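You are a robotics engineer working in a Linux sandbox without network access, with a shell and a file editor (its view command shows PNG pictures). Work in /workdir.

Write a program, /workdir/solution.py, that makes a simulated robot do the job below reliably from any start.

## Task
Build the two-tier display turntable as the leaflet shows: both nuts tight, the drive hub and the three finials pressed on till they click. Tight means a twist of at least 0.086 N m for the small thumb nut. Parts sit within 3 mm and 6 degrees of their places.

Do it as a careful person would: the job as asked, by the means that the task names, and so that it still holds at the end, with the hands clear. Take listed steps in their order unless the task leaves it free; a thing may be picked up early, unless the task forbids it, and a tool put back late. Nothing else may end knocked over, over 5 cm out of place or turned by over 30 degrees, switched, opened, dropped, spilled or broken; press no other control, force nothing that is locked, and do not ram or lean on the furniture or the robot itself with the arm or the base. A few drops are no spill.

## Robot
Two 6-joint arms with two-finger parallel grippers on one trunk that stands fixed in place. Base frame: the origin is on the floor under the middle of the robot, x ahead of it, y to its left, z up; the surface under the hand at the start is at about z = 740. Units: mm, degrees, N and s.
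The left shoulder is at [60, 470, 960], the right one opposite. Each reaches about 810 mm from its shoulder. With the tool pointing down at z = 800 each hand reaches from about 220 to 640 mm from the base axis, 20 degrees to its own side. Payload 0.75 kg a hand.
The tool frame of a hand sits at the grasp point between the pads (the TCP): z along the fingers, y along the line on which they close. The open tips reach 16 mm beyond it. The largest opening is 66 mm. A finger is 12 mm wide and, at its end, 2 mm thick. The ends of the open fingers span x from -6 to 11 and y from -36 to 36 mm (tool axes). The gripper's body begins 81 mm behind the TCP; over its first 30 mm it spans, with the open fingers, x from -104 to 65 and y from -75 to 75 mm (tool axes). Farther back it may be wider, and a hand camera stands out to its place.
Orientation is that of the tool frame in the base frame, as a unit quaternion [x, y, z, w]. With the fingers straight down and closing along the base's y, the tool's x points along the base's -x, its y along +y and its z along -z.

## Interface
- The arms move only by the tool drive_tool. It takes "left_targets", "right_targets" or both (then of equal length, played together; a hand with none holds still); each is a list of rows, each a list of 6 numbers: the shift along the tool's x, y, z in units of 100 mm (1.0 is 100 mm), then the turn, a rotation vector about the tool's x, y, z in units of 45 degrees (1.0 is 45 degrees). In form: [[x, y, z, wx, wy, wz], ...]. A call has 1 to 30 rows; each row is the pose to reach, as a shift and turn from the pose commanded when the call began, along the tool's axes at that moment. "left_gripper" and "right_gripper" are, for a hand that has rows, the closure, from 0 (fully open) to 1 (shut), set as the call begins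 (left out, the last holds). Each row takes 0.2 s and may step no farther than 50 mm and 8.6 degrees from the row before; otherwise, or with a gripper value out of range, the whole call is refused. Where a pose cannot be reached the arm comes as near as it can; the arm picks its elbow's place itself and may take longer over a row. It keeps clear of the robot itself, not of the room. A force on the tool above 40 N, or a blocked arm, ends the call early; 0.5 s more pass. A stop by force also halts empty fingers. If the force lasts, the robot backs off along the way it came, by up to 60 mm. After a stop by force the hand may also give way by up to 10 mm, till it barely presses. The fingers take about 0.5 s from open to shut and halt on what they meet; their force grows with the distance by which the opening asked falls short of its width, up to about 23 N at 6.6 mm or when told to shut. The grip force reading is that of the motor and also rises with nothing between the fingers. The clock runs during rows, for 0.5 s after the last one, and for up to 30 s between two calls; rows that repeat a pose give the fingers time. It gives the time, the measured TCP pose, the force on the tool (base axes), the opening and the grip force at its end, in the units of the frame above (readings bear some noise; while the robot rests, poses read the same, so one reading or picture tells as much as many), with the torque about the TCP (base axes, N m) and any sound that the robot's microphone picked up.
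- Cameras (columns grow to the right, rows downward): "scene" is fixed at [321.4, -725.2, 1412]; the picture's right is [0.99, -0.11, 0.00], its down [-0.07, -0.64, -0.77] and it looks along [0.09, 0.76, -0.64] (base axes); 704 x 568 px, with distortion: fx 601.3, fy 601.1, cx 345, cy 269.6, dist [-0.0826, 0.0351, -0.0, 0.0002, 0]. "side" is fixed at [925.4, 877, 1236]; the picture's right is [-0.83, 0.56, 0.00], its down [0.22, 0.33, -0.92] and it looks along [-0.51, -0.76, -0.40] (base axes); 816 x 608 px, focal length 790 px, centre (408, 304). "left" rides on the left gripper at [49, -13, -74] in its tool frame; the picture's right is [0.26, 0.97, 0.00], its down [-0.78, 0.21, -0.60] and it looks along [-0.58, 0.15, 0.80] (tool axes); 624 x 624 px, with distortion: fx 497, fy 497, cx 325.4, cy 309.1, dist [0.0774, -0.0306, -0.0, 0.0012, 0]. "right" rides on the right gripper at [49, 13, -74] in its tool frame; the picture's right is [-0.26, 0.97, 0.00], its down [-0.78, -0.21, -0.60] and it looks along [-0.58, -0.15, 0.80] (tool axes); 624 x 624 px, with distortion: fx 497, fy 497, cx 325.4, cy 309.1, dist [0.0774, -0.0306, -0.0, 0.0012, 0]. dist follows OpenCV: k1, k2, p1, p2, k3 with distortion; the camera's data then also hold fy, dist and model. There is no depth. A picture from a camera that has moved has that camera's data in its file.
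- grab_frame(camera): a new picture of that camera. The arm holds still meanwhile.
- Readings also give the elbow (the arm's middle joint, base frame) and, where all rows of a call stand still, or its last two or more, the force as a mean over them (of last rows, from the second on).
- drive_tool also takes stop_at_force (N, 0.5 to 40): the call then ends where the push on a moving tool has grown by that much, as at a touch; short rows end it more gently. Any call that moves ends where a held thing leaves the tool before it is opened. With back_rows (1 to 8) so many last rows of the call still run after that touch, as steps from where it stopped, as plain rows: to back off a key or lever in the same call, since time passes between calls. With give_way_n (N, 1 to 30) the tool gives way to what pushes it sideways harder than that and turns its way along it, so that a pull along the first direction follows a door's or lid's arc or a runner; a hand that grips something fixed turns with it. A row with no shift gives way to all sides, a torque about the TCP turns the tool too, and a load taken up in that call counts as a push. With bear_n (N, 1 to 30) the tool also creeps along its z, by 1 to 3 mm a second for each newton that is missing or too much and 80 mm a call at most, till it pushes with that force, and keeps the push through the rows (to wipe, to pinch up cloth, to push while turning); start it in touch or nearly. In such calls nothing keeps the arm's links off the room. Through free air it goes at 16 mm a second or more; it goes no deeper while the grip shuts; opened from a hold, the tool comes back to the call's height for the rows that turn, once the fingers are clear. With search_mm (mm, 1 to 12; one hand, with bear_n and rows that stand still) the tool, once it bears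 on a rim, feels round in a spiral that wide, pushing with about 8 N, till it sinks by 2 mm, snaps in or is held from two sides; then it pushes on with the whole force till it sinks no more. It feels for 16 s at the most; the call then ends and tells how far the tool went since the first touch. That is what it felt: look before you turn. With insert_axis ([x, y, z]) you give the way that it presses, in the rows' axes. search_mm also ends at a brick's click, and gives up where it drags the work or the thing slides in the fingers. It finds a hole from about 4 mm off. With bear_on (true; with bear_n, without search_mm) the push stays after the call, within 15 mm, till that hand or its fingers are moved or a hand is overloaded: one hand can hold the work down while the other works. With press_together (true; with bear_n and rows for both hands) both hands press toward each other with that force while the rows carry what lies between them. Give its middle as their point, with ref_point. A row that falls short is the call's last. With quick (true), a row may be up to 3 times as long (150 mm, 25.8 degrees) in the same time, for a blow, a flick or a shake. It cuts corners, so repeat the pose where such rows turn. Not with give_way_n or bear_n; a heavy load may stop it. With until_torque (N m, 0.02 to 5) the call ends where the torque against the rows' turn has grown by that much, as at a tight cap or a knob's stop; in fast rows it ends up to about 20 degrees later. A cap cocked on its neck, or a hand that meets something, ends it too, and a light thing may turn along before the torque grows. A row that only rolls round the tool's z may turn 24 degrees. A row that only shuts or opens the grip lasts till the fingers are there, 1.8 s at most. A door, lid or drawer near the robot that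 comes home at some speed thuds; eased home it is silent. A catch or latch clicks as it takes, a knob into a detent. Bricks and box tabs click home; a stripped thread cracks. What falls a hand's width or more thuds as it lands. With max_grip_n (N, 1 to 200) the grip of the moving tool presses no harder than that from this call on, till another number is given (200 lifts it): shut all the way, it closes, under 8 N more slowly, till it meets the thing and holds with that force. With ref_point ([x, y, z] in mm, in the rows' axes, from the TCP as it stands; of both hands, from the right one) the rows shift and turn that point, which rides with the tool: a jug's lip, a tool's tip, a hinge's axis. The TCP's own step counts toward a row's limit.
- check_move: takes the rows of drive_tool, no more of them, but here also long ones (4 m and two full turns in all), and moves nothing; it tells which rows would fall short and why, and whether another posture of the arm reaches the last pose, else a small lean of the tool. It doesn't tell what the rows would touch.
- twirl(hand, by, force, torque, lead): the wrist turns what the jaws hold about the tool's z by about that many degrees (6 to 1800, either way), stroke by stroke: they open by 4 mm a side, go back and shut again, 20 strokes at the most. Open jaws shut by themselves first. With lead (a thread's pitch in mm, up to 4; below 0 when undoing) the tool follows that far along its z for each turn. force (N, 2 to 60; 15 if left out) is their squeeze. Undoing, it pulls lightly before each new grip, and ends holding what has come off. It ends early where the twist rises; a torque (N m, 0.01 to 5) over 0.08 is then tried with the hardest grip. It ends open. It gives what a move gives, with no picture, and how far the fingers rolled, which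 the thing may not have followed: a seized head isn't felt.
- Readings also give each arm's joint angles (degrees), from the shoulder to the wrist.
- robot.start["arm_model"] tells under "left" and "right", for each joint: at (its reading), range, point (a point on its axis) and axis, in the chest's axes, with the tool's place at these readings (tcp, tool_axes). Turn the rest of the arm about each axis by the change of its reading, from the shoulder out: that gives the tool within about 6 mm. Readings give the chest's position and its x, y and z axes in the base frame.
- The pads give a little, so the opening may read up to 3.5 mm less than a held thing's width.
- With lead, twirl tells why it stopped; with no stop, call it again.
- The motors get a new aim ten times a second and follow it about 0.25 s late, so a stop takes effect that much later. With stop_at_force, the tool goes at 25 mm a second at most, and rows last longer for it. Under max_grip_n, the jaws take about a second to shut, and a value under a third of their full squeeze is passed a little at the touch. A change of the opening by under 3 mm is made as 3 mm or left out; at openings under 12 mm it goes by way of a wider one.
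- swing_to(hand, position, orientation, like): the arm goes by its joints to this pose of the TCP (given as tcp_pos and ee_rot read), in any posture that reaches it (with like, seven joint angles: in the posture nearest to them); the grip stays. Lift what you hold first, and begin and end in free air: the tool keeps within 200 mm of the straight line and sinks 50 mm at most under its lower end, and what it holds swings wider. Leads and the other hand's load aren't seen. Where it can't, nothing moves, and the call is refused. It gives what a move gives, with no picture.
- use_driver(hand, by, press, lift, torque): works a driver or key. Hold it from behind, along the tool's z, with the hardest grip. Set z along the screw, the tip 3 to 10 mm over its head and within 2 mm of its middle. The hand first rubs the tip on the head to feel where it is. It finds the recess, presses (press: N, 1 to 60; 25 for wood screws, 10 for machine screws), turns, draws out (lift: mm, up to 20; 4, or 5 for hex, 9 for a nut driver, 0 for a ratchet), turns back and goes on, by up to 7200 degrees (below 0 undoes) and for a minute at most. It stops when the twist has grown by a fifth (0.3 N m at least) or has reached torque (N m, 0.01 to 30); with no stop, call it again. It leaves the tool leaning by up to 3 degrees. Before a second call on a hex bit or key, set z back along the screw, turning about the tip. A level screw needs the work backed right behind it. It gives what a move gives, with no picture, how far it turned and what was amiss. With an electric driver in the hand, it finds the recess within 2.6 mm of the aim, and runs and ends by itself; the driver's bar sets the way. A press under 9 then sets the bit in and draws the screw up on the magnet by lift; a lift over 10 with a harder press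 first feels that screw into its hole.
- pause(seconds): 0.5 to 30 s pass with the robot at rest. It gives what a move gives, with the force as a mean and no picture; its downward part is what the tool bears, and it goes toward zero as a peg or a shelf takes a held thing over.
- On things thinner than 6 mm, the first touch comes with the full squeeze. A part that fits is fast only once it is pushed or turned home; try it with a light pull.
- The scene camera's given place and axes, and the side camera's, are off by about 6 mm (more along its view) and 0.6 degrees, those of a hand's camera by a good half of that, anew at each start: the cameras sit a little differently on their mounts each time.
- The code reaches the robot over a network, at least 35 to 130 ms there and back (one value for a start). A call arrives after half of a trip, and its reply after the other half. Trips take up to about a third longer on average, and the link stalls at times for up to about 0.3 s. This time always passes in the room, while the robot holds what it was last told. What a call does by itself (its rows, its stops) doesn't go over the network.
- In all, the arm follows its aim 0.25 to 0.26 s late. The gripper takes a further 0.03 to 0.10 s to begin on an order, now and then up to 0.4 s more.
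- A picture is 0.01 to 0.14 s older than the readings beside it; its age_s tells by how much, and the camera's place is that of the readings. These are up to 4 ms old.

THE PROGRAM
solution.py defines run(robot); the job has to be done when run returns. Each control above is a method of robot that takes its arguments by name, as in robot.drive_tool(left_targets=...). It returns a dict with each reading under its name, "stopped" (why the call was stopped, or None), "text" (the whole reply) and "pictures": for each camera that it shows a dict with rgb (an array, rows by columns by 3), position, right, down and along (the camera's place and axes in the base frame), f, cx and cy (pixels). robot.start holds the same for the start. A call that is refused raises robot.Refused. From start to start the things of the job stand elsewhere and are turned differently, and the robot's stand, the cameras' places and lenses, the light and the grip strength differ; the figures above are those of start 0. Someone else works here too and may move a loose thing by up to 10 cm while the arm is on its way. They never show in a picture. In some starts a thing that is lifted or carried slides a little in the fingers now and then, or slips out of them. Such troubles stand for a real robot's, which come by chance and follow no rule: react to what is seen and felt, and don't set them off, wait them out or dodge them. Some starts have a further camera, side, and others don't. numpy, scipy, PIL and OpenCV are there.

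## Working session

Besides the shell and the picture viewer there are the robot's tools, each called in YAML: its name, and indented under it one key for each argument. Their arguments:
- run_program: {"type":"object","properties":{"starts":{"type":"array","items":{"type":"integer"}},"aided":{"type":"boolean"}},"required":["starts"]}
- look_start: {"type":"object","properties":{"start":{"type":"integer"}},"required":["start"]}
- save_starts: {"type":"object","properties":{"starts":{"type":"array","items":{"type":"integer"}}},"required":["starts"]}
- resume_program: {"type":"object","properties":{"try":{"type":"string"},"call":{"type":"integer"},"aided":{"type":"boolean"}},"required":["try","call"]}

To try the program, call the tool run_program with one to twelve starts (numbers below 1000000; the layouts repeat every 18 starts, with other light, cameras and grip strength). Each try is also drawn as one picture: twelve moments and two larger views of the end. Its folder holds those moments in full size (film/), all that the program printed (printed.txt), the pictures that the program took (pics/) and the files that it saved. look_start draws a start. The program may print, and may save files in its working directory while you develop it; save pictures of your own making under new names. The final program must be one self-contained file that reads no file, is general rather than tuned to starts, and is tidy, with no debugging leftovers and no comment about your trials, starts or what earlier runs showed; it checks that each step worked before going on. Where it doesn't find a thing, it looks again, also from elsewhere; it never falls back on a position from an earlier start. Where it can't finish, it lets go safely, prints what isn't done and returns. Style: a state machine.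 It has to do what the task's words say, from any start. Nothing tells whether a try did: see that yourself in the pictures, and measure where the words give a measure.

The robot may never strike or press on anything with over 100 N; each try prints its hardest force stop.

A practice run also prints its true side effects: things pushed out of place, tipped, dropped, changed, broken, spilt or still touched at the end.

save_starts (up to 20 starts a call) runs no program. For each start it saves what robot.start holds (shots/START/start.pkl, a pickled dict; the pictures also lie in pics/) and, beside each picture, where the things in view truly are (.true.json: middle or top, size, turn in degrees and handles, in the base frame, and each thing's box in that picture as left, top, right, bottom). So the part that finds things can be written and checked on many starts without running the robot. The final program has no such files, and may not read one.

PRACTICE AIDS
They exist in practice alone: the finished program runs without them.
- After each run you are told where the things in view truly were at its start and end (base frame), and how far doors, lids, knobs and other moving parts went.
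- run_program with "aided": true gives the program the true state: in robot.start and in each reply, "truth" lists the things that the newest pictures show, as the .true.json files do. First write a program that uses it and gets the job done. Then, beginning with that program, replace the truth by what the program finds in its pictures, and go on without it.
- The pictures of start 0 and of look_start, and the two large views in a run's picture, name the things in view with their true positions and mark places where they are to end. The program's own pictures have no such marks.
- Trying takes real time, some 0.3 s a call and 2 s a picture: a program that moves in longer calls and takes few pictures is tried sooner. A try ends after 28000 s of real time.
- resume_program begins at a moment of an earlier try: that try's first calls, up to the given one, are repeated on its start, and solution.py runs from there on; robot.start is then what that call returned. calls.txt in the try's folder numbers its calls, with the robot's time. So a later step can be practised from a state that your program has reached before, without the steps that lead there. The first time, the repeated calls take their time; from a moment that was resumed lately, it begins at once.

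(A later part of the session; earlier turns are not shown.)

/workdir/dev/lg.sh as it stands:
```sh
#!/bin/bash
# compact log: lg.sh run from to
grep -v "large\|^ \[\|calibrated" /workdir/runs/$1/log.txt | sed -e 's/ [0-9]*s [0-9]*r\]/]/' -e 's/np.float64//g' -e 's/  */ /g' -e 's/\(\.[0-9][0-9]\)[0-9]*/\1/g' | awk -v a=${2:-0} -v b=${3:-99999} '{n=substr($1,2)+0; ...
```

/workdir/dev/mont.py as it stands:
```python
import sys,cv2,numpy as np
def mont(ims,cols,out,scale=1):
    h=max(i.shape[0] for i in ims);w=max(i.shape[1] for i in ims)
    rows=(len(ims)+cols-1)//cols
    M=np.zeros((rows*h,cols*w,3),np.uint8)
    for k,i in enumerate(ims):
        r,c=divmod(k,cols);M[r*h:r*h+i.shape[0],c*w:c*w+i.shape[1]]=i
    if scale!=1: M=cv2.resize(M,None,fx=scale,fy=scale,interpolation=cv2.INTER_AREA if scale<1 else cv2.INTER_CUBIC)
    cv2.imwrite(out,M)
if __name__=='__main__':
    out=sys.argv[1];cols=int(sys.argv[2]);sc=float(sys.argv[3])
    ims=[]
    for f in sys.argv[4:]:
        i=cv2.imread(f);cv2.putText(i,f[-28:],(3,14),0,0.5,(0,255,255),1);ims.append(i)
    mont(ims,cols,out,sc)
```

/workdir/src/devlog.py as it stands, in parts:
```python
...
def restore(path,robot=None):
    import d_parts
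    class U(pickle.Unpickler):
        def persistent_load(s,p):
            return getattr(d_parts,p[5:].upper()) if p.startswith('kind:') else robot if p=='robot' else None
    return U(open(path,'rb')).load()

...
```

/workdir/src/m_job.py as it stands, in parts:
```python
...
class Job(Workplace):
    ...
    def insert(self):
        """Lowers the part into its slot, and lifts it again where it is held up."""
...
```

```bash
cd /workdir && awk '{n=substr($1,2)+0; if(n>=109&&n<=143)print}' runs/036_start28/trace.txt | sed 's/  */ /g' | cut -c1-190; cat > /tmp/g.py <<'EOF'
import sys;sys.path.insert(0,'/workdir/dev')
from t import *
for s in (23,28,35,34,19,33):
  fs=sorted(glob.glob(f'runs/036_start{s}/ck/*.pkl'))
  for f in (fs[2],fs[len(fs)//2],fs[-1]):
    job=devlog.restore(f);a=job.arms[1]
    print(s,f[-8:-4],a.bias.round(2).tolist())
EOF
python /tmp/g.py
```

```text
[109 240.3] r p[325.4 6. 779.5] q[ 64.62 48.93 68.8 -10.15 59.42 79.25] lag[ 0.04 2.7 0.63 -0.03 -0.09 -0.07] w48.0 F[0.3, -1.2, -6.4] T[0.33, -0.04, 0.04]
[110 241.1] r p[325.5 7.1 787.3] q[64.6 48.31 68.33 -9.87 60.44 78.94] lag[ 0.09 3.25 0.36 0.12 0.01 -0.17] w48.0 F[1.2, 3.8, -6.8] T[0.17, -0.07, 0.04]
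[111 241.9] r p[326. 7.7 806.1] q[64.61 46.3 68.33 -9.83 61.93 78.79] lag[ 0.1 2.94 0.52 -0.05 -0.52 0.12] w48.0 F[3.6, 9.0, -5.3] T[0.22, -0.13, 0.05]
[112 246.3] r p[493.4 -22.6 817.7] q[45.79 59.5 40.04 1.51 70.35 -5.57] lag[ 0.15 0.88 -0.69 -0.28 0.78 0.18] w48.0 F[0.4, 2.2, 2.1] T[-0.28, 0.15, -0.02]
[114 247.4] r p[493.7 -22.8 812.9] q[45.46 59.6 40.81 2.48 69.29 -6.11] lag[ 0.11 0.62 -0.12 -0.1 0.29 0.4 ] w48.0 F[1.9, 2.7, 2.2] T[-0.24, 0.12, -0.02]
[115 248.2] r p[493.2 -23.5 807.4] q[45.44 60.01 41.04 2.51 68.92 -6.48] lag[-0.19 0.62 -0.25 0.2 0.67 0.17] w48.0 F[-1.2, -0.8, 3.5] T[-0.21, 0.22, -0.03]
[117 249.2] r p[492.9 -23.6 802.1] q[45.48 60.48 41.13 2.42 68.52 -6.57] lag[-0.14 0.96 -0.56 -0.29 0.93 0.27] w48.0 F[-4.3, -4.0, 2.6] T[-0.22, 0.21, -0.03]
[118 250.0] r p[493. -23.2 802.2] q[45.44 60.48 41.13 2.62 68.41 -6.79] lag[ 0.03 3. -0.14 0.05 0.37 -0.09] w48.0 F[1.6, 1.9, -4.6] T[0.13, -0.24, -0.02]
[119 250.8] r p[493.2 -22.7 802.1] q[45.43 60.27 41.6 2.73 67.8 -6.8 ] lag[ 0.09 3.54 -0.24 -0.03 0.38 0.08] w48.0 F[16.4, 17.6, -5.2] T[-0.19, 0.11, 0.02]
[120 251.6] r p[493.3 -23.4 801.3] q[45.41 60.15 42. 2.62 67.51 -6.8 ] lag[-0.14 1.05 0.27 -0.03 0.13 0.01] w48.0 F[0.4, -0.6, 0.8] T[-0.07, 0.19, 0.03]
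[121 252.4] r p[493.1 -23.1 799. ] q[45.46 60.28 42.2 2.59 67.12 -6.79] lag[-0.16 0.51 0.17 0.15 0.24 0.02] w48.0 F[0.0, 0.6, 1.9] T[-0.18, 0.23, 0.03]
[122 253.2] r p[494.2 -22. 796.8] q[45.48 60.94 41.32 2.5 67.26 -6.7 ] lag[-0.08 0.92 0.12 -0.01 0.74 0.12] w48.0 F[-8.6, -9.0, 2.1] T[-0.14, 0.28, 0.02]
[123 254.0] r p[494.3 -22.6 794.6] q[45.46 60.8 42.04 2.43 66.53 -6.71] lag[-0.09 1.29 -0.18 -0.29 0.26 0.12] w48.0 F[11.6, 12.2, 6.1] T[-0.41, 0.08, 0.03]
[124 254.8] r p[494.3 -22.7 794.6] q[45.44 60.74 42.19 2.5 66.42 -6.7 ] lag[-0.12 0.36 0.13 -0.22 0.21 0.14] w48.0 F[6.5, 4.8, 8.9] T[-0.19, 0.35, 0.01]
[125 255.5] r p[494.1 -22.7 794.6] q[45.44 60.92 41.79 2.51 66.83 -6.72] lag[-0.18 0.21 0.23 -0.09 -0.04 0.12] w48.0 F[-13.2, -13.7, 2.7] T[0.26, -0.27, -0.15]
[126 256.3] r p[494.3 -22.6 794.4] q[45.44 60.84 42.01 2.51 66.55 -6.69] lag[-0.12 -0.2 -0.7 0.03 0.24 0.14] w48.0 F[12.1, 11.8, 13.7] T[-0.2, 0.29, 0.07]
[127 257.1] r p[494.4 -22.5 794.5] q[45.44 60.68 42.33 2.52 66.23 -6.7 ] lag[-0.18 -0.71 -0.35 0.16 -0.37 0.14] w48.0 F[11.7, 10.7, 15.1] T[-0.26, 0.16, -0.1]
[129 258.1] r p[494. -22.6 794.8] q[45.43 60.69 42.24 2.6 66.44 -6.7 ] lag[-0.12 3.06 0.45 -0.02 0.13 0.01] w48.0 F[5.7, 6.9, -5.6] T[-0.05, -0.04, 0.03]
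[130 258.9] r p[493.1 -23.1 798.1] q[45.46 60.53 41.85 2.59 67.37 -6.67] lag[-0.16 3.45 0.75 -0.12 -0.21 0.13] w48.0 F[1.5, 0.6, -6.3] T[0.2, -0.21, -0.03]
[131 259.7] r p[493.1 -23.2 802.4] q[45.45 60.28 41.52 2.61 68.04 -6.67] lag[-0.11 3.48 0.57 -0.03 0.02 0.12] w48.0 F[-0.2, 0.3, -7.7] T[0.18, -0.24, 0.02]
[132 260.5] r p[492.5 -24.3 803.4] q[45.44 59.97 41.91 2.51 68.13 -6.88] lag[-0.12 3.3 0.09 0.08 0.09 -0.09] w48.0 F[18.2, 18.5, -4.0] T[-0.12, 0.24, -0.02]
[133 261.3] r p[493.6 -23. 818.5] q[45.45 59.36 40.2 2.5 70.31 -6.85] lag[-0.17 3.67 0.09 0.02 0.34 -0.32] w48.0 F[-0.9, -0.1, -6.6] T[0.17, -0.21, 0.05]
[135 262.4] r p[493.6 -22.5 818.5] q[45.52 59.39 40.14 2.39 70.25 -6.8 ] lag[-0.06 1.24 0.29 -0.03 0.03 -0.08] w48.0 F[-7.9, -9.8, -0.7] T[0.19, -0.13, 0.0]
[136 263.4] r p[490.7 -27. 808.8] q[45.68 64.97 30.51 1.5 78.94 -5.5 ] lag[-0.2 -0.38 0.98 -0.07 -0.95 0.25] w48.0 F[-10.0, -11.6, 4.8] T[0.29, -0.14, -0.05]
[137 264.1] r p[492.7 -25.5 804.6] q[45.58 66.15 28.98 1.69 79.01 -5.91] lag[-0.31 0.46 -0.37 -0.16 0.7 0.2 ] w48.0 F[-5.1, -7.7, 2.3] T[-0.19, 0.19, 0.0]
[138 264.9] r p[492.6 -25. 801.6] q[45.62 65.98 29.9 1.72 78.02 -5.98] lag[-0.35 0.25 -0.44 -0.09 -0.22 0.09] w48.0 F[16.7, 14.2, 10.6] T[-0.17, 0.43, 0.02]
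[139 265.7] r p[492. -27.1 801.9] q[45.61 66.14 29.48 1.42 78.91 -5.99] lag[-0.41 0.3 -0.89 -0.39 -0.17 0.07] w48.0 F[-6.9, -11.4, 4.1] T[0.29, -0.36, -0.01]
[140 266.5] r p[492.1 -27.1 801.8] q[45.58 66.24 29.3 1.49 79.03 -6.08] lag[-0.5 0.35 -1.26 -0.37 0.59 -0.01] w48.0 F[-6.2, -8.6, 10.9] T[0.09, -0.27, -0.01]
[141 267.3] r p[492. -27.1 801.9] q[45.58 65.98 29.8 1.52 78.71 -6.08] lag[-0.58 0.86 -0.96 -0.41 0.35 -0.18] w48.0 F[-7.1, -9.7, 4.1] T[0.23, -0.42, 0.01]
[143 268.5] r p[483.9 -37. 797.5] q[45.61 66.35 29.78 1.09 82.09 -4.78] lag[-0.73 -3.55 -1.06 -0.32 -1.92 0.84] w48.0 F[7.0, 3.8, 23.5] T[0.25, -0.34, -0.26]
23 0078 [[0.0, 0.0, 0.0, 0.0, 0.0, 0.0], [0.0, 0.0, 0.0, 0.0, 0.0, 0.0]]
23 0700 [[-0.08, -0.15, 0.15, 0.06, 0.03, -0.1], [-0.02, -0.09, -0.19, -0.08, -0.01, -0.05]]
23 1295 [[0.08, -0.11, 0.18, 0.06, -0.15, -0.01], [0.02, -0.15, -0.37, -0.08, -0.01, 0.02]]
28 0098 [[-0.04, -0.09, 0.13, -0.28, -0.12, -0.23], [0.03, -0.18, -0.04, -0.06, -0.07, -0.01]]
28 0767 [[0.01, -0.27, 0.31, -0.0, -0.18, 0.15], [0.04, -0.27, 0.02, -0.08, -0.14, -0.12]]
28 1378 [[-0.03, -0.29, 0.44, 0.02, -0.16, -0.0], [0.07, -0.27, -0.03, -0.05, -0.32, -0.05]]
35 0078 [[0.0, 0.0, 0.0, 0.0, 0.0, 0.0], [0.0, 0.0, 0.0, 0.0, 0.0, 0.0]]
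35 0698 [[0.02, -0.23, 0.15, -0.06, -0.01, -0.04], [-0.08, -0.12, -0.27, -0.12, -0.11, -0.04]]
35 1164 [[0.02, -0.23, 0.15, -0.06, -0.01, -0.04], [-0.08, -0.12, -0.27, -0.12, -0.11, -0.04]]
34 0078 [[0.0, 0.0, 0.0, 0.0, 0.0, 0.0], [0.0, 0.0, 0.0, 0.0, 0.0, 0.0]]
34 0624 [[-0.04, -0.27, 0.19, 0.21, -0.2, -0.04], [-0.08, -0.23, -0.07, 0.03, -0.13, -0.14]]
34 1137 [[-0.05, -0.17, 0.12, -0.02, -0.12, -0.06], [0.03, -0.12, -0.18, -0.03, 0.02, -0.09]]
19 0077 [[0.0, 0.0, 0.0, 0.0, 0.0, 0.0], [0.0, 0.0, 0.0, 0.0, 0.0, 0.0]]
19 0607 [[0.02, -0.03, -0.07, -0.0, 0.07, 0.07], [0.06, -0.13, -0.42, -0.04, 0.11, -0.02]]
19 1066 [[-0.02, -0.1, 0.13, -0.08, -0.32, -0.07], [0.08, -0.26, -0.11, -0.1, -0.01, 0.01]]
33 0077 [[0.0, 0.0, 0.0, 0.0, 0.0, 0.0], [0.0, 0.0, 0.0, 0.0, 0.0, 0.0]]
33 0602 [[-0.03, -0.17, 0.07, 0.02, -0.11, -0.03], [-0.03, -0.15, -0.05, 0.05, -0.07, -0.02]]
33 1197 [[-0.05, -0.16, 0.1, 0.14, 0.01, -0.07], [-0.07, -0.16, -0.08, 0.09, -0.08, -0.02]]
```

```bash
cd /workdir && ls runs/036_start28/dbg | head -40 | tr '\n' ' '; python dev/mont.py /tmp/o.png 2 0.9 runs/036_start28/dbg/0116_held.jpg runs/036_start28/dbg/0128_blocked.jpg; bash dev/lg.sh 036_start28 179 275 | grep -v "step\|creep"; grep -h -B0 "BLOCKED" runs/03[3-6]*/log.txt | wc -l
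```

```text
0071_study66.jpg 0071_study68.jpg 0071_study71.jpg 0073_relocate.jpg 0076_relocate.jpg 0086_held.jpg 0089_held.jpg 0100_relocate.jpg 0104_relocate.jpg 0113_anchor.jpg 0113_held.jpg 0116_anchor.jpg 0116_held.jpg 0128_blocked.jpg 0134_anchor.jpg 0134_held.jpg 0142_anchor.jpg 0142_held.jpg 0151_held.jpg 0156_held.jpg 0172_anchor.jpg 0174_relocate.jpg 0181_relocate.jpg 0184_relocate.jpg 0194_held.jpg 0197_held.jpg 0209_relocate.jpg 0215_relocate.jpg 0226_anchor.jpg 0226_held.jpg 0229_anchor.jpg 0229_held.jpg 0248_anchor.jpg 0248_gauge.jpg 0250_relocate.jpg 0253_relocate.jpg 0261_anchor.jpg 0261_held.jpg 0265_anchor.jpg 0265_held.jpg [181] relocate motor 0.57 330 [ 0.15 0.17 -0.03 -0.14 -0.23 -0.16]
[184] relocate motor 0.56 329 [ 0.32 -0.1 -0.28 -0.01 0. -0.01]
[188] grip at [0.56 0.73]
[189] gripped 48.0 49.3
[194] held 0.7 [-0.54 -0.02 -0.64 -0.2 0.08 0.33]
[197] held 0.7 [-0. 0. 0. 0.01 0. -0.02]
[201] inserted [0.96 0.57]
[206] plan motor [300. 19. 772.] right to [479. -35. 766.] True costs 0.3 1.5 tilt 10
[209] relocate motor 0.6 382 [-0.63 2.21 -0.04 -0.15 0.03 -0.02]
[215] relocate motor 0.59 382 [ 0.14 -0.12 0.33 -0.04 -0.03 -0.06]
[220] grip at [-0.39 0.19]
[221] gripped 48.0 49.3
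[226] held 0.69 [ 0.17 -0.25 0.08 0.1 0.21 0.01]
[226] anchor base 0.84 337 [-0.23 0.61 0.23 -0.02 0.03 -0.03]
[229] held 0.69 [-0. -0. 0.01 0.01 -0.01 -0.01]
[229] anchor base 0.84 326 [ 0.06 0.05 0.29 -0.03 0.02 0.03]
[242] inserted [0.08 0.4 ]
[248] anchor base 0.85 472 [ 0.06 -0.28 0.22 -0.03 0. -0.03]
[248] gauge motor 0.57 340 [-0.27 -0.08 0.3 ] [ 0. -0.07 0.2 ]
[248] plan nut [601. -68. 759.] right to [508. -34. 785.] True costs 8.9 2.9 tilt 25
[250] relocate nut 0.71 81 [ 0.41 1.01 0.28 0.35 -0.31 -0. ]
[253] relocate nut 0.6 80 [ 0.04 -0. 0.2 0.46 0.29 0. ]
[255] grip at [-0.06 0.57]
[256] gripped 14.0 15.1
[261] held 0.91 [ 0.38 -0.26 0.31 -0.14 -0.2 -0.07]
[261] anchor base 0.81 412 [-0.31 -0.18 -0.11 0.09 -0.07 0.11]
[265] held 0.92 [ 0.11 0.03 -0.11 0.12 -0.44 0.06]
[265] anchor base 0.8 344 [-0.39 -0.11 -0.03 -0.02 -0.04 -0.04]
29
```

View /tmp/o.png

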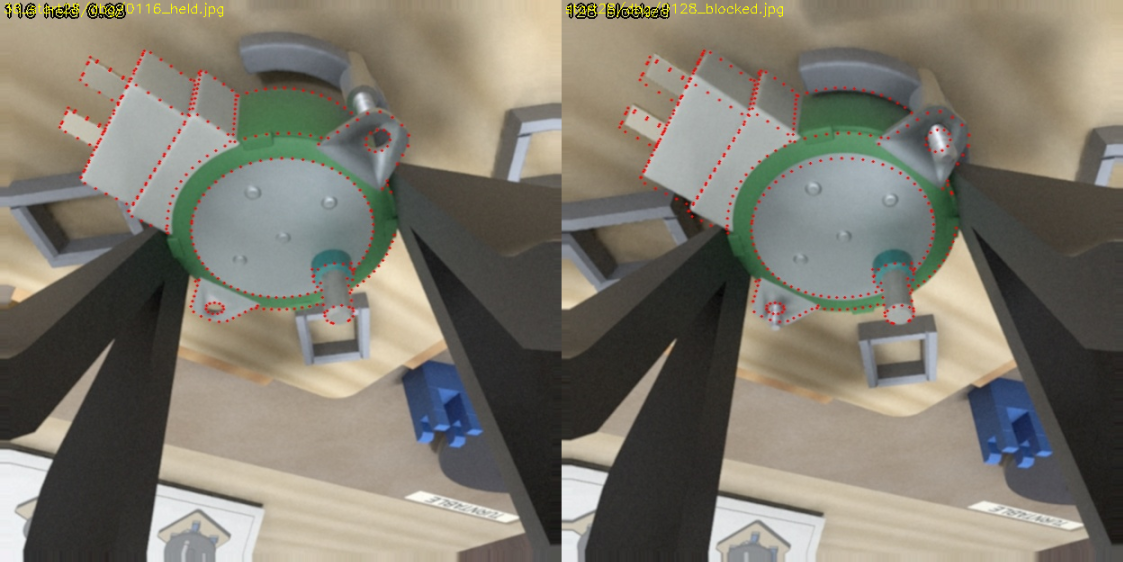

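```bash
cd /workdir && for r in runs/03[346]_*; do awk -v r=$(basename $r) '/ plan /{k=$5; t=$NF; c=$(NF-2)} /BLOCKED/{printf "%s %s %s tilt%s cost%s %s\n", r,$1,k,t,c,$NF}' $r/log.txt; done | column -c 160; bash dev/lg.sh 036_start28 660 730; bash dev/lg.sh 036_start28 1300 1380
```

```text
[660] relocate bracket 0.66 277 [-0.46 -1.07 -1.39 0. -0.52 0.39]
 step 32.0 [32.86 1.29]; step 24 [24.35 1.57]; again [24.69 0.42];
[665] relocate bracket 0.66 271 [ 0.21 0.07 0.65 -0.14 0.16 -0.07]
 creep 0.0 [17.17 0.81]; creep 0 [10.04 1.05]; creep 0 [2.3 0.55]; creep 0 [0.17 1.09];
[670] grip at [0.17 1.09]
[671] gripped 17.2 18
[677] held 0.77 [-0.28 0.16 1.11 -0.03 0.01 0.16]
[677] anchor base 0.74 257 [ 0.24 0.37 0.25 0.23 0.38 -0.61]
 step 19.0 [20.48 0.7 ]; step 13.0 [12.74 1.06];
[680] held 0.73 [ 0.04 -0.03 -0.06 0.03 -0.12 -0.13]
[680] anchor base 0.64 300 [-0.33 -0.46 0.24 0.38 0.34 0.21]
 step 10.0 [12.08 0.33]; creep 0.0 [10.22 0.4 ]; creep 0 [7.97 0.58]; creep 0 [7.81 0.98]; creep 2.5 [7. 0.45]; creep 5.0 [6.85 0.44]; creep 7.5 [6.81 0.47];
[687] inserted [6.01 0.47]
[687] BLOCKED 6.0
 creep 0.0 [1.74 1.36]; creep 0 [-0.37 0.92];
[693] held 0.76 [-0.1 0.05 0.13 -0.04 0.03 0.08]
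[693] anchor base 0.67 300 [ 0.4 0.15 1.06 0.27 0.33 -0.25]
 step 19.0 [20.33 0.27]; step 13.0 [14.3 0.29];
[697] held 0.73 [ 0.03 0. -0.03 -0.01 -0.1 -0.02]
[697] anchor base 0.67 299 [-0.76 0.26 0.53 0.45 0.25 0.3 ]
 step 10.0 [9.46 0.6 ]; creep 0.0 [7.69 0.43]; creep 0 [6.72 1.16]; creep 2.5 [6.5 1. ]; creep 5.0 [6.42 0.88]; creep 7.5 [6.4 0.93];
[703] inserted [5.6 0.93]
[703] BLOCKED 5.6
 creep 0.0 [0.38 0.42];
[708] held 0.75 [ 0.05 0.03 -0.1 0.11 -0.49 -0.05]
[708] anchor base 0.69 286 [ 0.69 0.14 0.71 0.26 0.35 -0.29]
 step 19.0 [17.4 1.51]; step 13.0 [12.43 0.21];
[712] held 0.74 [ 0.05 -0.04 -0.08 -0. -0.08 -0.13]
[712] anchor base 0.63 295 [-0.72 -0.77 0.08 0.38 0.37 0.19]
 step 10.0 [8.66 0.83]; again [11.53 0.48]; creep 0.0 [10.23 1.53]; creep 0 [7.45 0.54]; creep 0 [6.68 0.36]; creep 2.5 [2.69 0.69]; creep 0.0 [1.78 0.46]; creep 0 [0.94 1.03]; creep 0 [0.73 0.65]; creep 2.5 [0.36 0.38];
[724] inserted [-0.44 1.23]
[730] anchor base 0.65 343 [1.15 1.39 0.5 0.24 0.3 0.09]
[730] gauge bracket 0.72 227 [0.09 0.12 0.04] [-0.06 -0.46 0.24]
[730] plan bracket [395. 378. 770.] left to [430. 28. 766.] True costs 0.0 0.4 tilt 1
 creep 0 [5.64 0.39]; creep 0 [0.19 0.52];
[1301] grip at [0.19 0.52]
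[1302] gripped 17.2 17.9
[1307] held 0.84 [ 0.24 -0.2 -0.95 -0.42 0.07 -0.04]
[1307] yaw 0.27 20 0.0 0.4 0.27
[1307] anchor platter 0.68 127 [1.11 4.03 0.6 0.12 0.01 0.3 ]
 step 20.4 [20.62 1.16]; step 14.4 [13.85 0.9 ];
[1310] held 0.85 [-0.02 -0.09 0. -0.5 0.1 -0.04]
[1310] yaw 0.0 1 -3.0 -0.2 0.15
[1310] anchor platter 0.81 100 [ 0.33 -0.16 0.48 0.17 0.03 -0.02]
 step 11.4 [11.57 0.75]; again [11.42 0.89]; again [10.63 0.29]; creep 0.0 [6.72 0.4 ]; creep 0 [4.5 0.56]; creep 0 [2.69 0.98]; creep 0 [2.73 1.52]; creep 2.5 [2.61 1.5 ]; creep 5.0 [2.37 0.46]; creep 7.5 [2.51 0.12];
[1322] inserted [1.71 0.12]
 press 6.0 [1.8 0.7] [-8. -8. 10.]; press 9.5 [0.9 2.1] [ 8. 9. 20.]; press 13.0 [-1.3 4.5] [-8. -5. 14.]; press 16.5 [-1.7 4.6] [-3. 0. 22.]; press 20.0 [-1.8 4.9] [ 8. 12. 29.]; press 23.5 [-2.2 5.5] [-4. 0. 29.];
[1329] REPLY swing_to stopped (right hand): the force on the tool passed its limit at 40 N (the readings are from after the stop); the commanded pose 
[1329] RECOVER
[1336] held 0.74 [-0.02 0.05 -2.81 1.19 1.18 0.08]
[1336] yaw 0.04 4 22.5 0.3 0.55
[1336] anchor platter 0.73 102 [ 0.61 -1.02 0.35 0.04 0.09 0. ]
 step 20.4 [20.73 0.34]; step 14.4 [15.53 0.22];
[1340] held 0.8 [ 0.52 0.26 -1. 0.49 0.38 0.03]
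[1340] yaw 0.06 1 0.0 -0.2 0.06
[1340] anchor platter 0.79 89 [ 0.14 -0.03 0.44 0.01 0.11 0. ]
 step 11.4 [11.66 0.08]; creep 0.0 [7.1 0.49]; creep 0 [3.13 0.61]; creep 0 [3. 0.39]; creep 2.5 [2.72 0.87]; creep 5.0 [2.71 0.46]; creep 7.5 [2.43 0.7 ];
[1348] inserted [1.63 0.7 ]
 press 6.0 [1.8 1. ] [-1. -1. 13.]; press 9.5 [1.6 1.2] [ 7. 10. 19.]; press 13.0 [1.6 2.1] [ 2. 2. 19.]; press 16.5 [1.5 2.8] [ 9. 10. 26.]; press 20.0 [1.2 3.4] [12. 15. 32.];
[1359] anchor platter 0.74 120 [ 0.26 -0.76 0.93 0.33 -0.19 1.57]
[1359] gauge finial 0.72 56 [0.41 0.06 0.67] [-0.5 -0.54 0. ]
[1361] anchor base 0.57 844 [-0.18 0.35 -0.35 -0.06 0.13 0.11]
[1361] anchor platter 0.6 710 [ 0.5 0.3 0.52 0.22 -0.37 -0.5 ]
[1361] gauge finial 0.79 42 [ 0.16 0.27 -0.03] [-0.37 -0.02 0. ]
[1361] gauge finial 0.65 77 [0.55 0.02 1.99] [-0.25 0.33 -0. ]
[1361] gauge finial 0.73 43 [0.12 0.07 0.38] [ 0.15 -0.01 0. ]
[1363] anchor platter 0.73 235 [-0.6 -0.54 0.65 0.37 -0.28 -0.02]
[1363] gauge finial 0.69 48 [0.36 0.55 0.91] [ 0.2 -0.9 0. ]
 step 20 [18. 0.85]; step 9 [6.82 0.6 ]; step 3 [1.53 0.68]; creep 0.0 [2.64 0.47]; press 6.0 [0.7 1.3] [ 1. 1. 10.]; press 9.5 [0.7 2.1] [-2. -1. 13.];
[1372] REPLY swing_to None ['heard: snap']
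 press 13.0 [-0.4 2.5] [ 9. 11. 22.];
[1378] anchor platter 0.75 303 [-0.4 0.18 0.64 0.43 -0.11 0.84]
[1378] gauge finial 0.6 46 [-0.09 0.4 1.09] [ 0.45 -0.73 -0. ]bash: column: command not found
awk: fatal: cannot open file `runs/033_start12/log.txt' for reading: No such file or directory
```

```bash
cd /workdir && bash dev/lg.sh 036_start35 1040 1165; awk '{n=substr($1,2)+0; if(n>=1070&&n<=1108)print}' runs/036_start35/trace.txt | sed 's/  */ /g; s/ T\[.*//' | cut -c1-170
```

```text
 creep 2.5 [0.92 0.22];
[1041] REPLY swing_to None ['heard: snap']
 creep 5.0 [-0.69 1.73];
[1041] inserted [-1.49 1.73]
[1046] yaw 0.38 83 0.0 10.9 0.38
[1046] anchor platter 0.58 302 [ 1.02 -0.01 0.65 0.18 0.03 0.27]
[1046] gauge finial 0.69 50 [-0.06 0.42 0.52] [-0.52 0.85 -0. ]
[1046] plan finial [691. 117. 760.] left to [536. 263. 879.] True costs 13.4 8.2 tilt 45
[1048] relocate finial 0.5 73 [ 0.5 -0.04 -0.05 -0.09 -0.53 0. ]
 step 32.0 [31.95 0.7 ]; step 17.5 [17.94 0.51];
[1051] relocate finial 0.49 73 [-0.23 0.17 0.41 -0.13 -0.64 -0. ]
 creep 0.0 [9.44 0.72]; creep 0 [1.3 0.28]; creep 0 [0.08 0.59];
[1054] grip at [0.08 0.59]
[1055] gripped 16.7 17.9
[1060] held 0.91 [-0.49 -0.2 0.57 -0.13 -0.56 0.13]
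[1060] anchor platter 0.64 175 [-0.45 -0.42 0.73 -0.01 0.08 -0.27]
 step 20.4 [20.56 0.91]; step 14.4 [12.73 0.82];
[1065] held 0.9 [ 0.17 -0.06 0.01 -0.21 -0.8 0.21]
[1065] yaw 0.34 32 39.0 3.6 0.55
[1065] anchor platter 0.59 136 [ 0.38 -0.41 0.84 0.03 0.08 -0.17]
 step 11.4 [11.28 0.26]; creep 0.0 [7.72 0.96]; creep 0 [4.24 0.46]; creep 0 [2.73 1.17]; creep 0 [2.91 1.3 ]; creep 2.5 [1.7 1.3]; creep 0.0 [2.03 0.69]; creep 2.5 [1.73 0.67]; creep 5.0 [-0.3 2.91];
[1076] inserted [-1.1 2.91]
 press 6.0 [-1.1 3.3] [ 2. -0. 19.]; press 9.5 [-1.2 4.9] [ 4. 2. 25.]; press 13.0 [-1.2 6.9] [ 8. 2. 31.];
[1080] REPLY swing_to stopped (left hand): the force on the tool passed its limit at 43 N (the readings are from after the stop); the commanded pose i
[1080] RECOVER
[1087] held 0.74 [-1.24 -0.17 -3.2 -0.08 -1.86 0.09]
[1087] anchor platter 0.66 186 [-0.73 -0.5 0.87 0.01 0.1 -1.4 ]
 step 20.4 [19.12 0.25]; step 14.4 [13.38 0.42];
[1092] held 0.8 [ 0.41 -0.27 -0.34 -0.29 -1.35 0.27]
[1092] yaw 0.31 38 37.5 4.1 0.48
[1092] anchor platter 0.6 132 [ 0.03 -0.34 0.6 0.04 0.01 -0.4 ]
 step 11.4 [11.38 0.33]; creep 0.0 [10.45 0.54]; creep 0 [5.9 0.69]; creep 0 [3.73 0.34]; creep 0 [3.6 0.64]; creep 2.5 [3.1 0.46]; creep 5.0 [3.04 0.96]; creep 7.5 [3.27 2.75];
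[1102] inserted [2.47 2.75]
 press 6.0 [2.5 3.2] [ 5. 1. 18.]; press 9.5 [2.5 4.7] [ 8. -1. 25.];
[1105] REPLY swing_to None ['heard: pop']
 press 13.0 [2.7 6.7] [ 7. 3. 29.]; press 16.5 [2.5 9.1] [10. 4. 36.];
[1108] REPLY drive_tool None ['heard: snap']
[1112] yaw 0.4 103 -3.0 47.3 0.77
[1112] anchor platter 0.76 207 [-0.4 0.3 0.31 -0.02 0.25 -2.98]
[1112] gauge finial 0.72 75 [0.21 0.65 2.82] [0.09 0.22 0. ]
[1114] anchor base 0.53 882 [ 0.51 0.5 -0.03 -0.08 -0.12 0.64]
[1114] anchor platter 0.67 748 [ 0.07 0.02 0.35 -0. 0.19 1.46]
[1114] gauge finial 0.71 46 [-0.02 0.25 0.45] [ 0.39 0.07 -0. ]
[1114] gauge finial 0.73 45 [-0.02 0.37 0.96] [-0.24 -0.04 -0. ]
[1114] gauge finial 0.78 42 [0.15 0.07 0.11] [-0.08 0.17 -0. ]
[1116] anchor platter 0.75 248 [-0.19 -0.1 0.36 -0.03 0.23 0.03]
[1116] gauge finial 0.67 51 [-0.17 0.12 0.36] [-0.14 -0.2 0. ]
 step 20 [17.95 0.56]; step 9 [8.24 0.42]; step 3 [2.42 0.39]; creep 0.0 [1.87 0.35]; creep 0 [1.88 0.41];
[1128] anchor platter 0.72 526 [ 0.13 -0.02 0.56 0.04 0.15 0.04]
[1128] gauge finial 0.69 45 [0.11 0.1 0.76] [0.22 0.09 0. ]
[1130] anchor platter 0.7 171 [-0.23 0.1 0.92 -0.1 0.35 -0.07]
[1130] gauge finial 0.67 50 [-0.31 -0.16 0.3 ] [-0.19 0.66 0. ]
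 step 20 [19.98 0.71]; step 9 [9.31 0.63]; step 3 [2.9 0.37]; creep 0.0 [2.58 0.62]; creep 0 [2.34 1.25]; press 6.0 [0.8 0.8] [ 1. -1. 9.]; press 9.5 [0.5 1.4] [ 3. -2. 16.]; press 13.0 [0.3 1.7] [ 6. -3. 17.];
[1139] REPLY swing_to None ['heard: snap']
 press 16.5 [-0.7 1.9] [ 5. -4. 20.];
[1145] anchor platter 0.8 192 [-0.32 0.53 0.02 -0.09 0.35 0.63]
[1145] gauge finial 0.64 45 [-0.36 -0.26 0.83] [ 0.62 -0.48 -0. ]
[1147] anchor platter 0.75 271 [ 0.13 -0.26 0.28 -0.13 0.24 0. ]
[1147] gauge finial 0.65 45 [ 0.16 -0.46 -0.28] [ 0.63 -0.45 -0. ]
 step 20 [19.74 1.31]; step 9 [9.15 0.5 ]; step 3 [2.6 0.65]; creep 0.0 [1.95 1.56]; creep 0 [2. 0.65]; press 6.0 [0.5 0.6] [ 8. -2. 14.]; press 9.5 [-0.2 1.3] [ 9. -2. 19.]; press 13.0 [-0.2 1.3] [10. -4. 22.]; press 16.5 [-0.2 1.8] [ 7. -4. 25.]; press 20.0 [-0. 1.8] [ 8. -3. 32.];
[1164] anchor platter 0.71 631 [ 0.26 0.78 0.58 -0.17 0.16 -0.58]
[1164] gauge finial 0.64 46 [-0.15 -0.26 0.87] [-0.44 -0.27 0. ]
[1070 1563.8] l p[531.8 255. 901.8] q[ 37.66 43.06 64.64 -40.13 87.12 111.08] lag[-0.3 0.27 1. 0.51 0.02 -0.13] w16.7 F[-12.0, 10.0, 1.1]
[1071 1564.7] l p[532.4 254.8 900.2] q[ 37.77 43.19 64.92 -40.63 86.74 111.31] lag[-0.2 0.14 -0.2 0.05 0.11 -0.23] w16.7 F[3.3, -2.7, 6.2]
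[1072 1565.7] l p[532.3 253.9 900.4] q[ 37.8 43.4 64.42 -40.4 87.12 111.29] lag[-0.07 0.3 0.51 -0. 0.11 -0.19] w16.7 F[-14.2, 10.8, 2.0]
[1073 1566.6] l p[532. 253.8 899.2] q[ 37.76 43.23 64.82 -40.21 86.65 111.52] lag[-0.12 -0.13 -0.51 -1.61 0.32 0.03] w16.7 F[11.1, -6.7, 15.1]
[1074 1567.4] l p[531.8 254.3 899.5] q[ 37.77 43.25 64.8 -40.32 86.84 111.11] lag[-0.2 0.15 -0.05 0.36 -0.17 0.01] w16.7 F[-0.1, 0.6, 5.4]
[1075 1568.3] l p[530.9 254.3 899.2] q[ 37.78 43.24 64.83 -40.14 86.99 111.31] lag[-0.09 -0.13 -0.17 -1.32 0.2 -0.3 ] w16.7 F[2.9, -2.2, 11.8]
[1076 1569.2] l p[529.3 253.2 897.4] q[ 37.69 43.21 64.8 -39.12 86.94 111.31] lag[-0.18 -0.42 -0.37 -2.18 0.5 -0.18] w16.9 F[3.6, 0.0, 15.7]
[1077 1570.1] l p[529.3 252.9 897.5] q[ 37.5 43. 64.81 -38.42 86.65 111.31] lag[-0.27 -0.8 -0.62 -2.5 0.72 -0.13] w16.7 F[2.3, -0.1, 19.4]
[1078 1571.0] l p[528. 252.7 897.6] q[ 37.2 42.64 64.83 -37.04 86.55 111.21] lag[-0.58 -1.54 -0.98 -3.74 0.94 -0.23] w16.7 F[4.4, 1.5, 24.8]
[1079 1571.9] l p[527. 251.5 897.8] q[ 36.88 42.21 64.83 -35.43 86.18 111.1 ] lag[-0.9 -2.35 -1.19 -4.75 0.9 -0.35] w16.7 F[8.0, 2.5, 30.9]
[1080 1573.0] l p[528.2 250.9 897.8] q[ 36.41 41.92 64.72 -34.09 85.51 110.82] lag[-1.36 -3.01 -1.52 -6.03 0.54 -0.63] w16.5 F[7.2, -4.2, 1.8]
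[1081 1573.9] l p[528.2 251.3 897.7] q[ 36.39 41.95 64.68 -34.1 85.62 110.83] lag[-0.01 1.7 0.23 0.13 0.28 -0. ] w16.5 F[-2.1, 2.2, -0.4]
[1082 1575.3] l p[528.2 251.4 897.7] q[ 36.38 41.95 64.69 -34.1 85.62 110.83] lag[-0.02 1.7 0.24 0.12 0.29 -0. ] w16.5 F[-2.8, 1.7, -1.2]
[1083 1576.2] l p[528.3 251.3 897.7] q[ 36.37 41.98 64.62 -34.03 85.63 110.82] lag[-0.01 2.57 0.63 0.11 0.03 0.15] w16.5 F[-2.3, 3.0, -4.4]
[1084 1577.0] l p[528.6 250.2 904. ] q[ 36.37 41.49 64.15 -33.8 86.05 110.43] lag[-0. 2.76 0.7 0.25 -0.14 0.22] w16.5 F[-2.1, 1.8, -5.7]
[1085 1577.9] l p[529.1 250.7 915. ] q[ 36.37 40.58 63.72 -33.93 86.83 109.61] lag[-0. 2.49 1.14 0.3 -0.59 0.31] w16.5 F[-0.8, 1.3, -5.2]
[1086 1579.9] l p[530.6 253.9 922. ] q[ 37.82 41.52 63.43 -39.86 89.07 108.53] lag[-0.17 0.38 -0.23 0.7 0.17 -0.39] w16.5 F[3.2, -2.3, 3.7]
[1088 1581.0] l p[530.6 253.8 920.5] q[ 37.74 41.55 63.53 -39.59 88.84 108.71] lag[ 0.07 2.42 -0.04 0.33 0.02 -0. ] w16.5 F[8.9, -7.5, -1.3]
[1089 1581.9] l p[530.2 254.4 914.2] q[ 37.38 41.27 64.71 -38.6 87.3 109. ] lag[ 0.21 2.7 -0.04 0.03 -0.01 -0.15] w16.5 F[15.3, -11.1, -2.1]
[1090 1582.8] l p[530. 254.7 913.6] q[ 37.37 41.16 65.02 -38.61 87.05 109.12] lag[-0. 0.59 0.26 0.25 -0.11 -0.03] w16.5 F[-1.0, 1.7, 0.7]
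[1091 1583.7] l p[530. 254.8 908.5] q[ 37.38 41.74 65.03 -38.71 86.94 109.31] lag[ 0.12 0.39 -0.09 0.28 0.15 -0.38] w16.5 F[2.3, -2.7, 4.2]
[1093 1585.4] l p[530. 254.7 907.1] q[ 37.36 41.8 65.15 -38.63 86.73 109.6 ] lag[ 0.13 2.43 0.11 0.13 -0.09 0.1 ] w16.5 F[6.6, -4.3, -2.9]
[1094 1586.2] l p[530.1 254.8 906.3] q[ 37. 41.5 65.29 -37.51 86.17 109.61] lag[ 0.14 2.99 -0.69 0.14 0.65 -0.37] w16.5 F[13.7, -11.3, -1.4]
[1095 1587.1] l p[529.9 254.2 904.6] q[ 37.04 41.24 66.04 -37.53 85.27 109.91] lag[-0.21 2.6 -0.38 0.46 0.3 -0.42] w16.5 F[13.3, -9.8, -1.0]
[1096 1588.0] l p[530.2 253.7 904.1] q[ 37.08 41.24 66.14 -37.61 85.05 110.11] lag[ 0.02 0.76 -0.07 0.19 0.04 -0.03] w16.5 F[6.1, -4.5, 2.9]
[1097 1588.8] l p[529.9 254. 900. ] q[ 37.08 41.65 66.22 -37.61 84.95 110.32] lag[-0.08 0.45 -0.32 0.4 0.16 -0.17] w16.5 F[3.5, -2.2, 4.1]
[1098 1589.7] l p[529.6 254.3 897.8] q[ 37.13 41.58 66.87 -37.91 84.36 110.8 ] lag[-0.03 0.06 0.01 0.16 0.05 -0.11] w16.5 F[4.1, -3.8, 6.2]
[1099 1590.5] l p[530. 254.1 897.7] q[ 37.12 41.77 66.56 -37.88 84.55 110.98] lag[ 0.23 0.09 0.9 -0.02 -0.12 0.01] w16.5 F[-12.4, 9.6, 3.5]
[1100 1591.4] l p[529.8 254.3 897.2] q[ 37.01 41.69 66.62 -37.53 84.42 110.51] lag[ 0.12 -0.27 -0.54 -1.43 0.56 -0.05] w16.5 F[6.7, -5.4, 15.8]
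[1101 1592.3] l p[529.6 253.9 897.2] q[ 36.93 41.59 66.62 -37.11 84.32 110.71] lag[-0.32 -0.65 -0.37 -2.53 0.53 -0.42] w16.5 F[2.1, 2.0, 16.6]
[1102 1593.1] l p[528. 253.3 897.6] q[ 36.67 41.22 66.61 -35.71 84.25 110.72] lag[-0.58 -1.28 -0.54 -2.88 0.22 -0.41] w16.5 F[3.1, 1.7, 20.2]
[1103 1594.0] l p[527.8 253. 897.7] q[ 36.68 41.18 66.63 -35.6 84.23 110.41] lag[-0.39 -0.96 -0.41 -2.01 0.35 -0.2 ] w16.5 F[5.1, 0.8, 18.1]
[1104 1594.9] l p[527.2 251.9 897.8] q[ 36.45 40.89 66.62 -34.43 83.93 110.32] lag[-0.62 -1.62 -0.8 -3.3 0.34 -0.29] w16.5 F[8.1, -0.7, 24.6]
[1105 1595.8] l p[525.6 251.1 898.1] q[ 36.28 40.6 66.64 -33.3 83.94 110.31] lag[-0.79 -2.29 -1.01 -4.64 0.64 -0.3 ] w16.5 F[7.0, 2.6, 29.3]
[1106 1596.7] l p[524.5 249.5 898. ] q[ 35.94 40.23 66.63 -31.61 83.57 110. ] lag[-1.12 -3.02 -1.22 -5.42 0.52 -0.59] w16.7 F[9.9, 3.7, 36.4]
[1107 1597.7] l p[525.5 249.7 898.4] q[ 35.85 40.24 66.53 -31.6 83.45 109.91] lag[-0.11 1.58 0.19 0.06 -0.05 -0.12] w16.5 F[1.7, 1.7, 0.0]
[1108 1599.3] l p[525. 249.9 898.3] q[ 35.84 40.23 66.53 -31.49 83.56 109.91] lag[-0.11 1.57 0.19 0.16 0.07 -0.12] w31.5 F[-1.3, 1.0, -1.9]
```

```bash
cd /workdir && cat > dev/pr.py <<'EOF'
import glob,re,sys
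for r in sorted(sum((glob.glob(f'runs/{p}_*/log.txt') for p in sys.argv[1:]),[])):
    L=open(r).read().splitlines();out=[];i=0;kind=None;tilt=0;bl=[]
    while i<len(L):
        l=L[i]
        if '] plan ' in l: kind=l.split()[4][:3];tilt=l.split()[-1]
        if 'BLOCKED' in l: bl.append(f"{kind}{l.split()[-1]}@{l.split()[0][1:]}")
        if '   press ' in l or 'heard: snap' in l or 'heard: pop' in l:
            mode='G' if 'inserted' in L[i-1] or any('inserted' in x for x in L[i:i+3]) else 'T';j=i;snap='';last=None
            while j<len(L) and ('   press ' in L[j] or 'REPLY' in L[j]):
                if 'snap' in L[j]: snap+='S'
                if 'pop' in L[j]: snap+='P'
                if 'limit' in L[j]: snap+='!'
                if '   press ' in L[j]: last=[float(x) for x in re.findall(r'-?\d+\.?\d*',L[j].split('press')[1])]
                j+=1
            out.append(f"{kind}{mode}{tilt if mode=='G' else ''}:"+(f"{last[0]:.0f}/{last[5]:.0f}N/{last[2]:.1f}" if last else 'creep')+(snap or '-'))
            i=j;continue
        i+=1
    print(r.split('/')[1],' '.join(out),'|',' '.join(bl))
EOF
python dev/pr.py 031 033 034 036
```

```text
031_start0  | 
031_start10  | 
031_start11 hubG5:13/20N/1.4S | 
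031_start3 hubG6:13/19N/0.5S | 
031_start6  | 
031_start9  | 
034_start0 hubG5:creepS finT:creepS finG26:16/24N/7.8S finT:creepS | rol14.0@768 rol12.4@783 rol12.5@799 rol12.5@816 rol4.9@1091 rol4.4@1109
034_start10  | nut14.0@298 nut16.6@318 nut15.0@331
034_start13 hubG0:24/20N/2.0- hubT:16/17N/0.2S finT:creepS finT:creepS finG5:13/28N/5.5- finG13:16/33N/7.2- finT:6/16N/0.9S | 
034_start17  | 
034_start5 hubG5:13/20N/0.3S | nut9.8@167 tie8.0@1095 tie8.3@1118
034_start9 hubG5:13/17N/1.1S finG40:13/20N/6.8S finG5:13/20N/0.5S finG10:10/19N/2.8S | 
036_start19 hubG5:20/22N/0.7S finG45:10/14N/3.7S finG30:13/18N/5.0S finG35:creepS | 
036_start23 hubG5:16/21N/0.6S finG5:20/21N/2.1S finG5:16/21N/0.9S finT:creepS | 
036_start28 hubG10:24/19N/4.8- hubT:20/21N/0.3- hubT:20/18N/1.8S finG20:creepS finG25:20/29N/7.7- finT:24/25N/16.2S finG5:24/29N/5.5! finG5:20/32N/3.4- finT:13/22N/2.5S | mot4.2@127 bra6.0@687 bra5.6@703
036_start33 hubT:creepS finG5:13/23N/1.5S finG5:13/21N/1.3S finG5:24/24N/2.3S | 
036_start34 hubG30:creepS finG40:13/19N/4.1S finT:creepS finG5:16/19N/1.1S | 
036_start35 hubG20:16/21N/2.9- hubT:20/25N/0.7S finT:creepS finG40:creepS finG45:13/31N/6.9! finG45:16/36N/9.1PS finT:16/20N/1.9S finT:20/32N/1.8- | 
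```

```bash
cd /workdir && grep -n "plan finial" runs/036_start28/log.txt | cut -c1-130; bash dev/lg.sh 036_start28 1245 1293; awk '{n=substr($1,2)+0; if(n>=1272&&n<=1290)print}' runs/036_start28/trace.txt | sed 's/  */ /g; s/ T\[.*//' | cut -c1-170
```

```text
884:[1193 1576s 1992r] plan finial [ 512. -431.  763.] right to [524. -45. 882.] True costs 2.1 2.0 tilt 20
914:[1225 1614s 2049r] plan finial [ 305. -295.  764.] right to [477.  31. 882.] True costs 1.6 3.6 tilt 25
968:[1292 1690s 2192r] plan finial [ 406. -189.  763.] right to [431. -50. 879.] True costs 0.1 0.6 tilt 5
[1245] held 0.85 [ 0.15 0.08 -0.14 0.65 -0.81 0.34]
[1245] yaw 0.0 1 -6.0 -0.2 0.06
[1245] anchor platter 0.95 94 [-0.04 0.26 0.22 0. 0. -0. ]
 step 11.4 [12.35 0.72]; again [12.73 0.77]; again [11.78 0.12]; creep 0.0 [7.53 1.05]; creep 0 [4.94 0.07]; creep 0 [3.41 0.84]; creep 0 [3.43 1.34]; creep 2.5 [2.63 1.53]; creep 5.0 [2.44 0.34]; creep 7.5 [2.41 0.96];
[1257] inserted [1.61 0.96]
 press 6.0 [1.8 2.5] [-2. -5. 11.]; press 9.5 [1.5 3.4] [ 8. 10. 16.]; press 13.0 [0.1 6.3] [ 2. 1. 18.]; press 16.5 [-0.1 7.1] [13. 15. 26.]; press 20.0 [-0.2 7.7] [14. 15. 29.];
[1268] yaw 0.38 56 1.5 28.5 0.76
[1268] anchor platter 0.8 163 [-0.06 -0.65 -0.08 -0.01 -0.34 1.53]
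[1268] gauge finial 0.52 67 [ 0.62 -0.3 1.84] [-0.48 -0.65 -0. ]
[1272] anchor platter 0.82 133 [-0.66 -0.36 0.2 -0.25 -0.27 -1.09]
[1272] gauge finial 0.7 53 [ 0.19 -0.07 0.64] [ 0.11 -0.38 -0. ]
 step 20 [17.59 0.24]; step 9 [10.16 0.28]; step 3 [3.44 0.49]; creep 0.0 [2.89 0.92]; creep 0 [1.61 1.5 ]; creep 0 [1.64 1.01]; press 6.0 [-0.3 3.4] [-6. 6. 9.]; press 9.5 [-0.4 4.1] [ 7. -9. 18.]; press 13.0 [-0.6 7.1] [ 9. -11. 22.]; press 16.5 [-1.7 9.6] [ 8. -9. 25.]; press 20.0 [-2.3 13.1] [-3. -0. 24.];
[1286] REPLY swing_to None ['heard: snap']
 press 23.5 [-3.1 16.2] [ 4. -5. 25.];
[1292] anchor platter 0.82 363 [-0.45 -2.03 -2.71 -0. 0.2 -0.88]
[1292] gauge finial 0.74 45 [ 0.16 -0.07 0.35] [0.1 0.08 0. ]
[1292] plan finial [ 406. -189. 763.] right to [431. -50. 879.] True costs 0.1 0.6 tilt 5
[1273 1673.7] l p[473.9 36. 933.8] q[45.12 43.76 46.91 6.88 75.41 84.91] lag[-0.1 0.83 -0.32 -0.08 0.32 -0.16] w5.5 F[4.2, -4.6, 4.0]
[1274 1674.5] l p[472.8 36.9 932.9] q[45.1 43.67 47.22 6.98 75.53 84.93] lag[0.03 2.59 0.22 0.1 0.3 0.11] w5.5 F[-6.1, 4.9, -5.0]
[1275 1675.3] l p[473.8 36. 926.3] q[45.12 43.68 48.51 6.89 73.82 84.9 ] lag[ 0.11 3.22 -0.8 -0.1 0.85 0.34] w5.5 F[16.9, -15.8, 1.6]
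[1276 1676.2] l p[473.5 36.1 919.6] q[45.08 43.27 50.62 7.07 71.73 84.6 ] lag[0.09 2.79 0.1 0.05 0.06 0.08] w5.5 F[16.9, -16.1, 0.5]
[1277 1677.0] l p[474. 35.7 919.1] q[45.09 43.18 50.92 7. 71.23 84.61] lag[ 0.01 0.89 0.81 0.17 -0.26 -0.23] w5.5 F[-5.7, 6.1, -2.7]
[1278 1677.7] l p[474.7 35.7 917.5] q[45.11 43.54 50.53 6.8 71.44 84.93] lag[ 0.08 0.53 0.67 0.13 0.09 -0.11] w5.5 F[-14.3, 13.8, -2.9]
[1279 1678.5] l p[475.1 35.3 916.3] q[45.11 43.67 50.53 6.8 71.24 84.93] lag[ 0.12 0.63 -0.51 -0.18 0.23 0.37] w5.5 F[8.9, -9.8, 10.7]
[1280 1679.3] l p[474.8 35.7 916.3] q[45.1 43.57 50.72 6.8 71.22 84.92] lag[ 0.12 1.12 -0.33 -0.18 -0.32 0.36] w5.5 F[11.0, -10.8, 8.4]
[1281 1680.1] l p[473.2 39. 916. ] q[45.22 43.55 50.71 6.12 72.23 84.93] lag[ 0.13 -0.26 -0.69 0.39 0.01 0.16] w5.9 F[-6.0, 5.9, 8.9]
[1282 1680.9] l p[473.9 39.6 915.8] q[45.2 43.5 50.84 5.88 72.12 84.83] lag[ 0.12 -0.77 -0.94 0.7 -0.31 0.08] w5.9 F[7.1, -9.3, 17.6]
[1283 1681.7] l p[474.2 42.3 915.7] q[45.33 43.28 51.24 4.89 72.24 84.91] lag[ 0.25 -1.44 -0.88 0.25 -0.45 0.18] w5.9 F[8.9, -11.1, 21.5]
[1284 1682.4] l p[473.9 44.5 914.6] q[45.33 43.26 51.44 4.5 72.55 84.89] lag[ 0.25 -1.92 -1.02 0.4 -0.39 0.18] w5.9 F[7.9, -8.6, 24.8]
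[1285 1683.2] l p[474.7 47.7 914.1] q[45.32 43.26 51.53 3.72 72.94 85. ] lag[ 0.24 -2.41 -1.4 0.16 -0.09 0.3 ] w5.9 F[-2.7, -0.2, 24.1]
[1286 1684.0] l p[475.5 50.4 913.3] q[45.32 43.13 51.92 3. 72.96 85.03] lag[ 0.23 -3. -1.41 -0.01 -0.25 0.36] w5.5 F[3.5, -5.0, 25.4]
[1287 1684.9] l p[475.3 50.3 915.8] q[45.32 42.85 51.97 3.06 72.99 85. ] lag[-0. 1.52 0.25 0.19 0.08 -0.1 ] w5.5 F[-5.2, 4.2, -1.3]
[1288 1685.7] l p[475.5 50.9 916.6] q[45.32 42.84 51.83 2.9 73.25 85.01] lag[-0.01 2.59 0.37 -0.03 0.14 0.12] w5.5 F[2.0, -2.1, -3.7]
[1289 1686.5] l p[474.6 50.9 924.2] q[45.33 42.63 50.73 3.08 74.65 84.69] lag[ 0. 2.91 0.83 0.22 -0.14 -0. ] w5.5 F[-1.2, 1.4, -5.2]
[1290 1687.3] l p[474.9 51.2 947.5] q[45.31 42.26 46.94 3. 78.55 84.52] lag[-0.01 2.01 0.98 0.13 -0.24 0.14] w5.5 F[-5.8, 6.3, -6.0]
```

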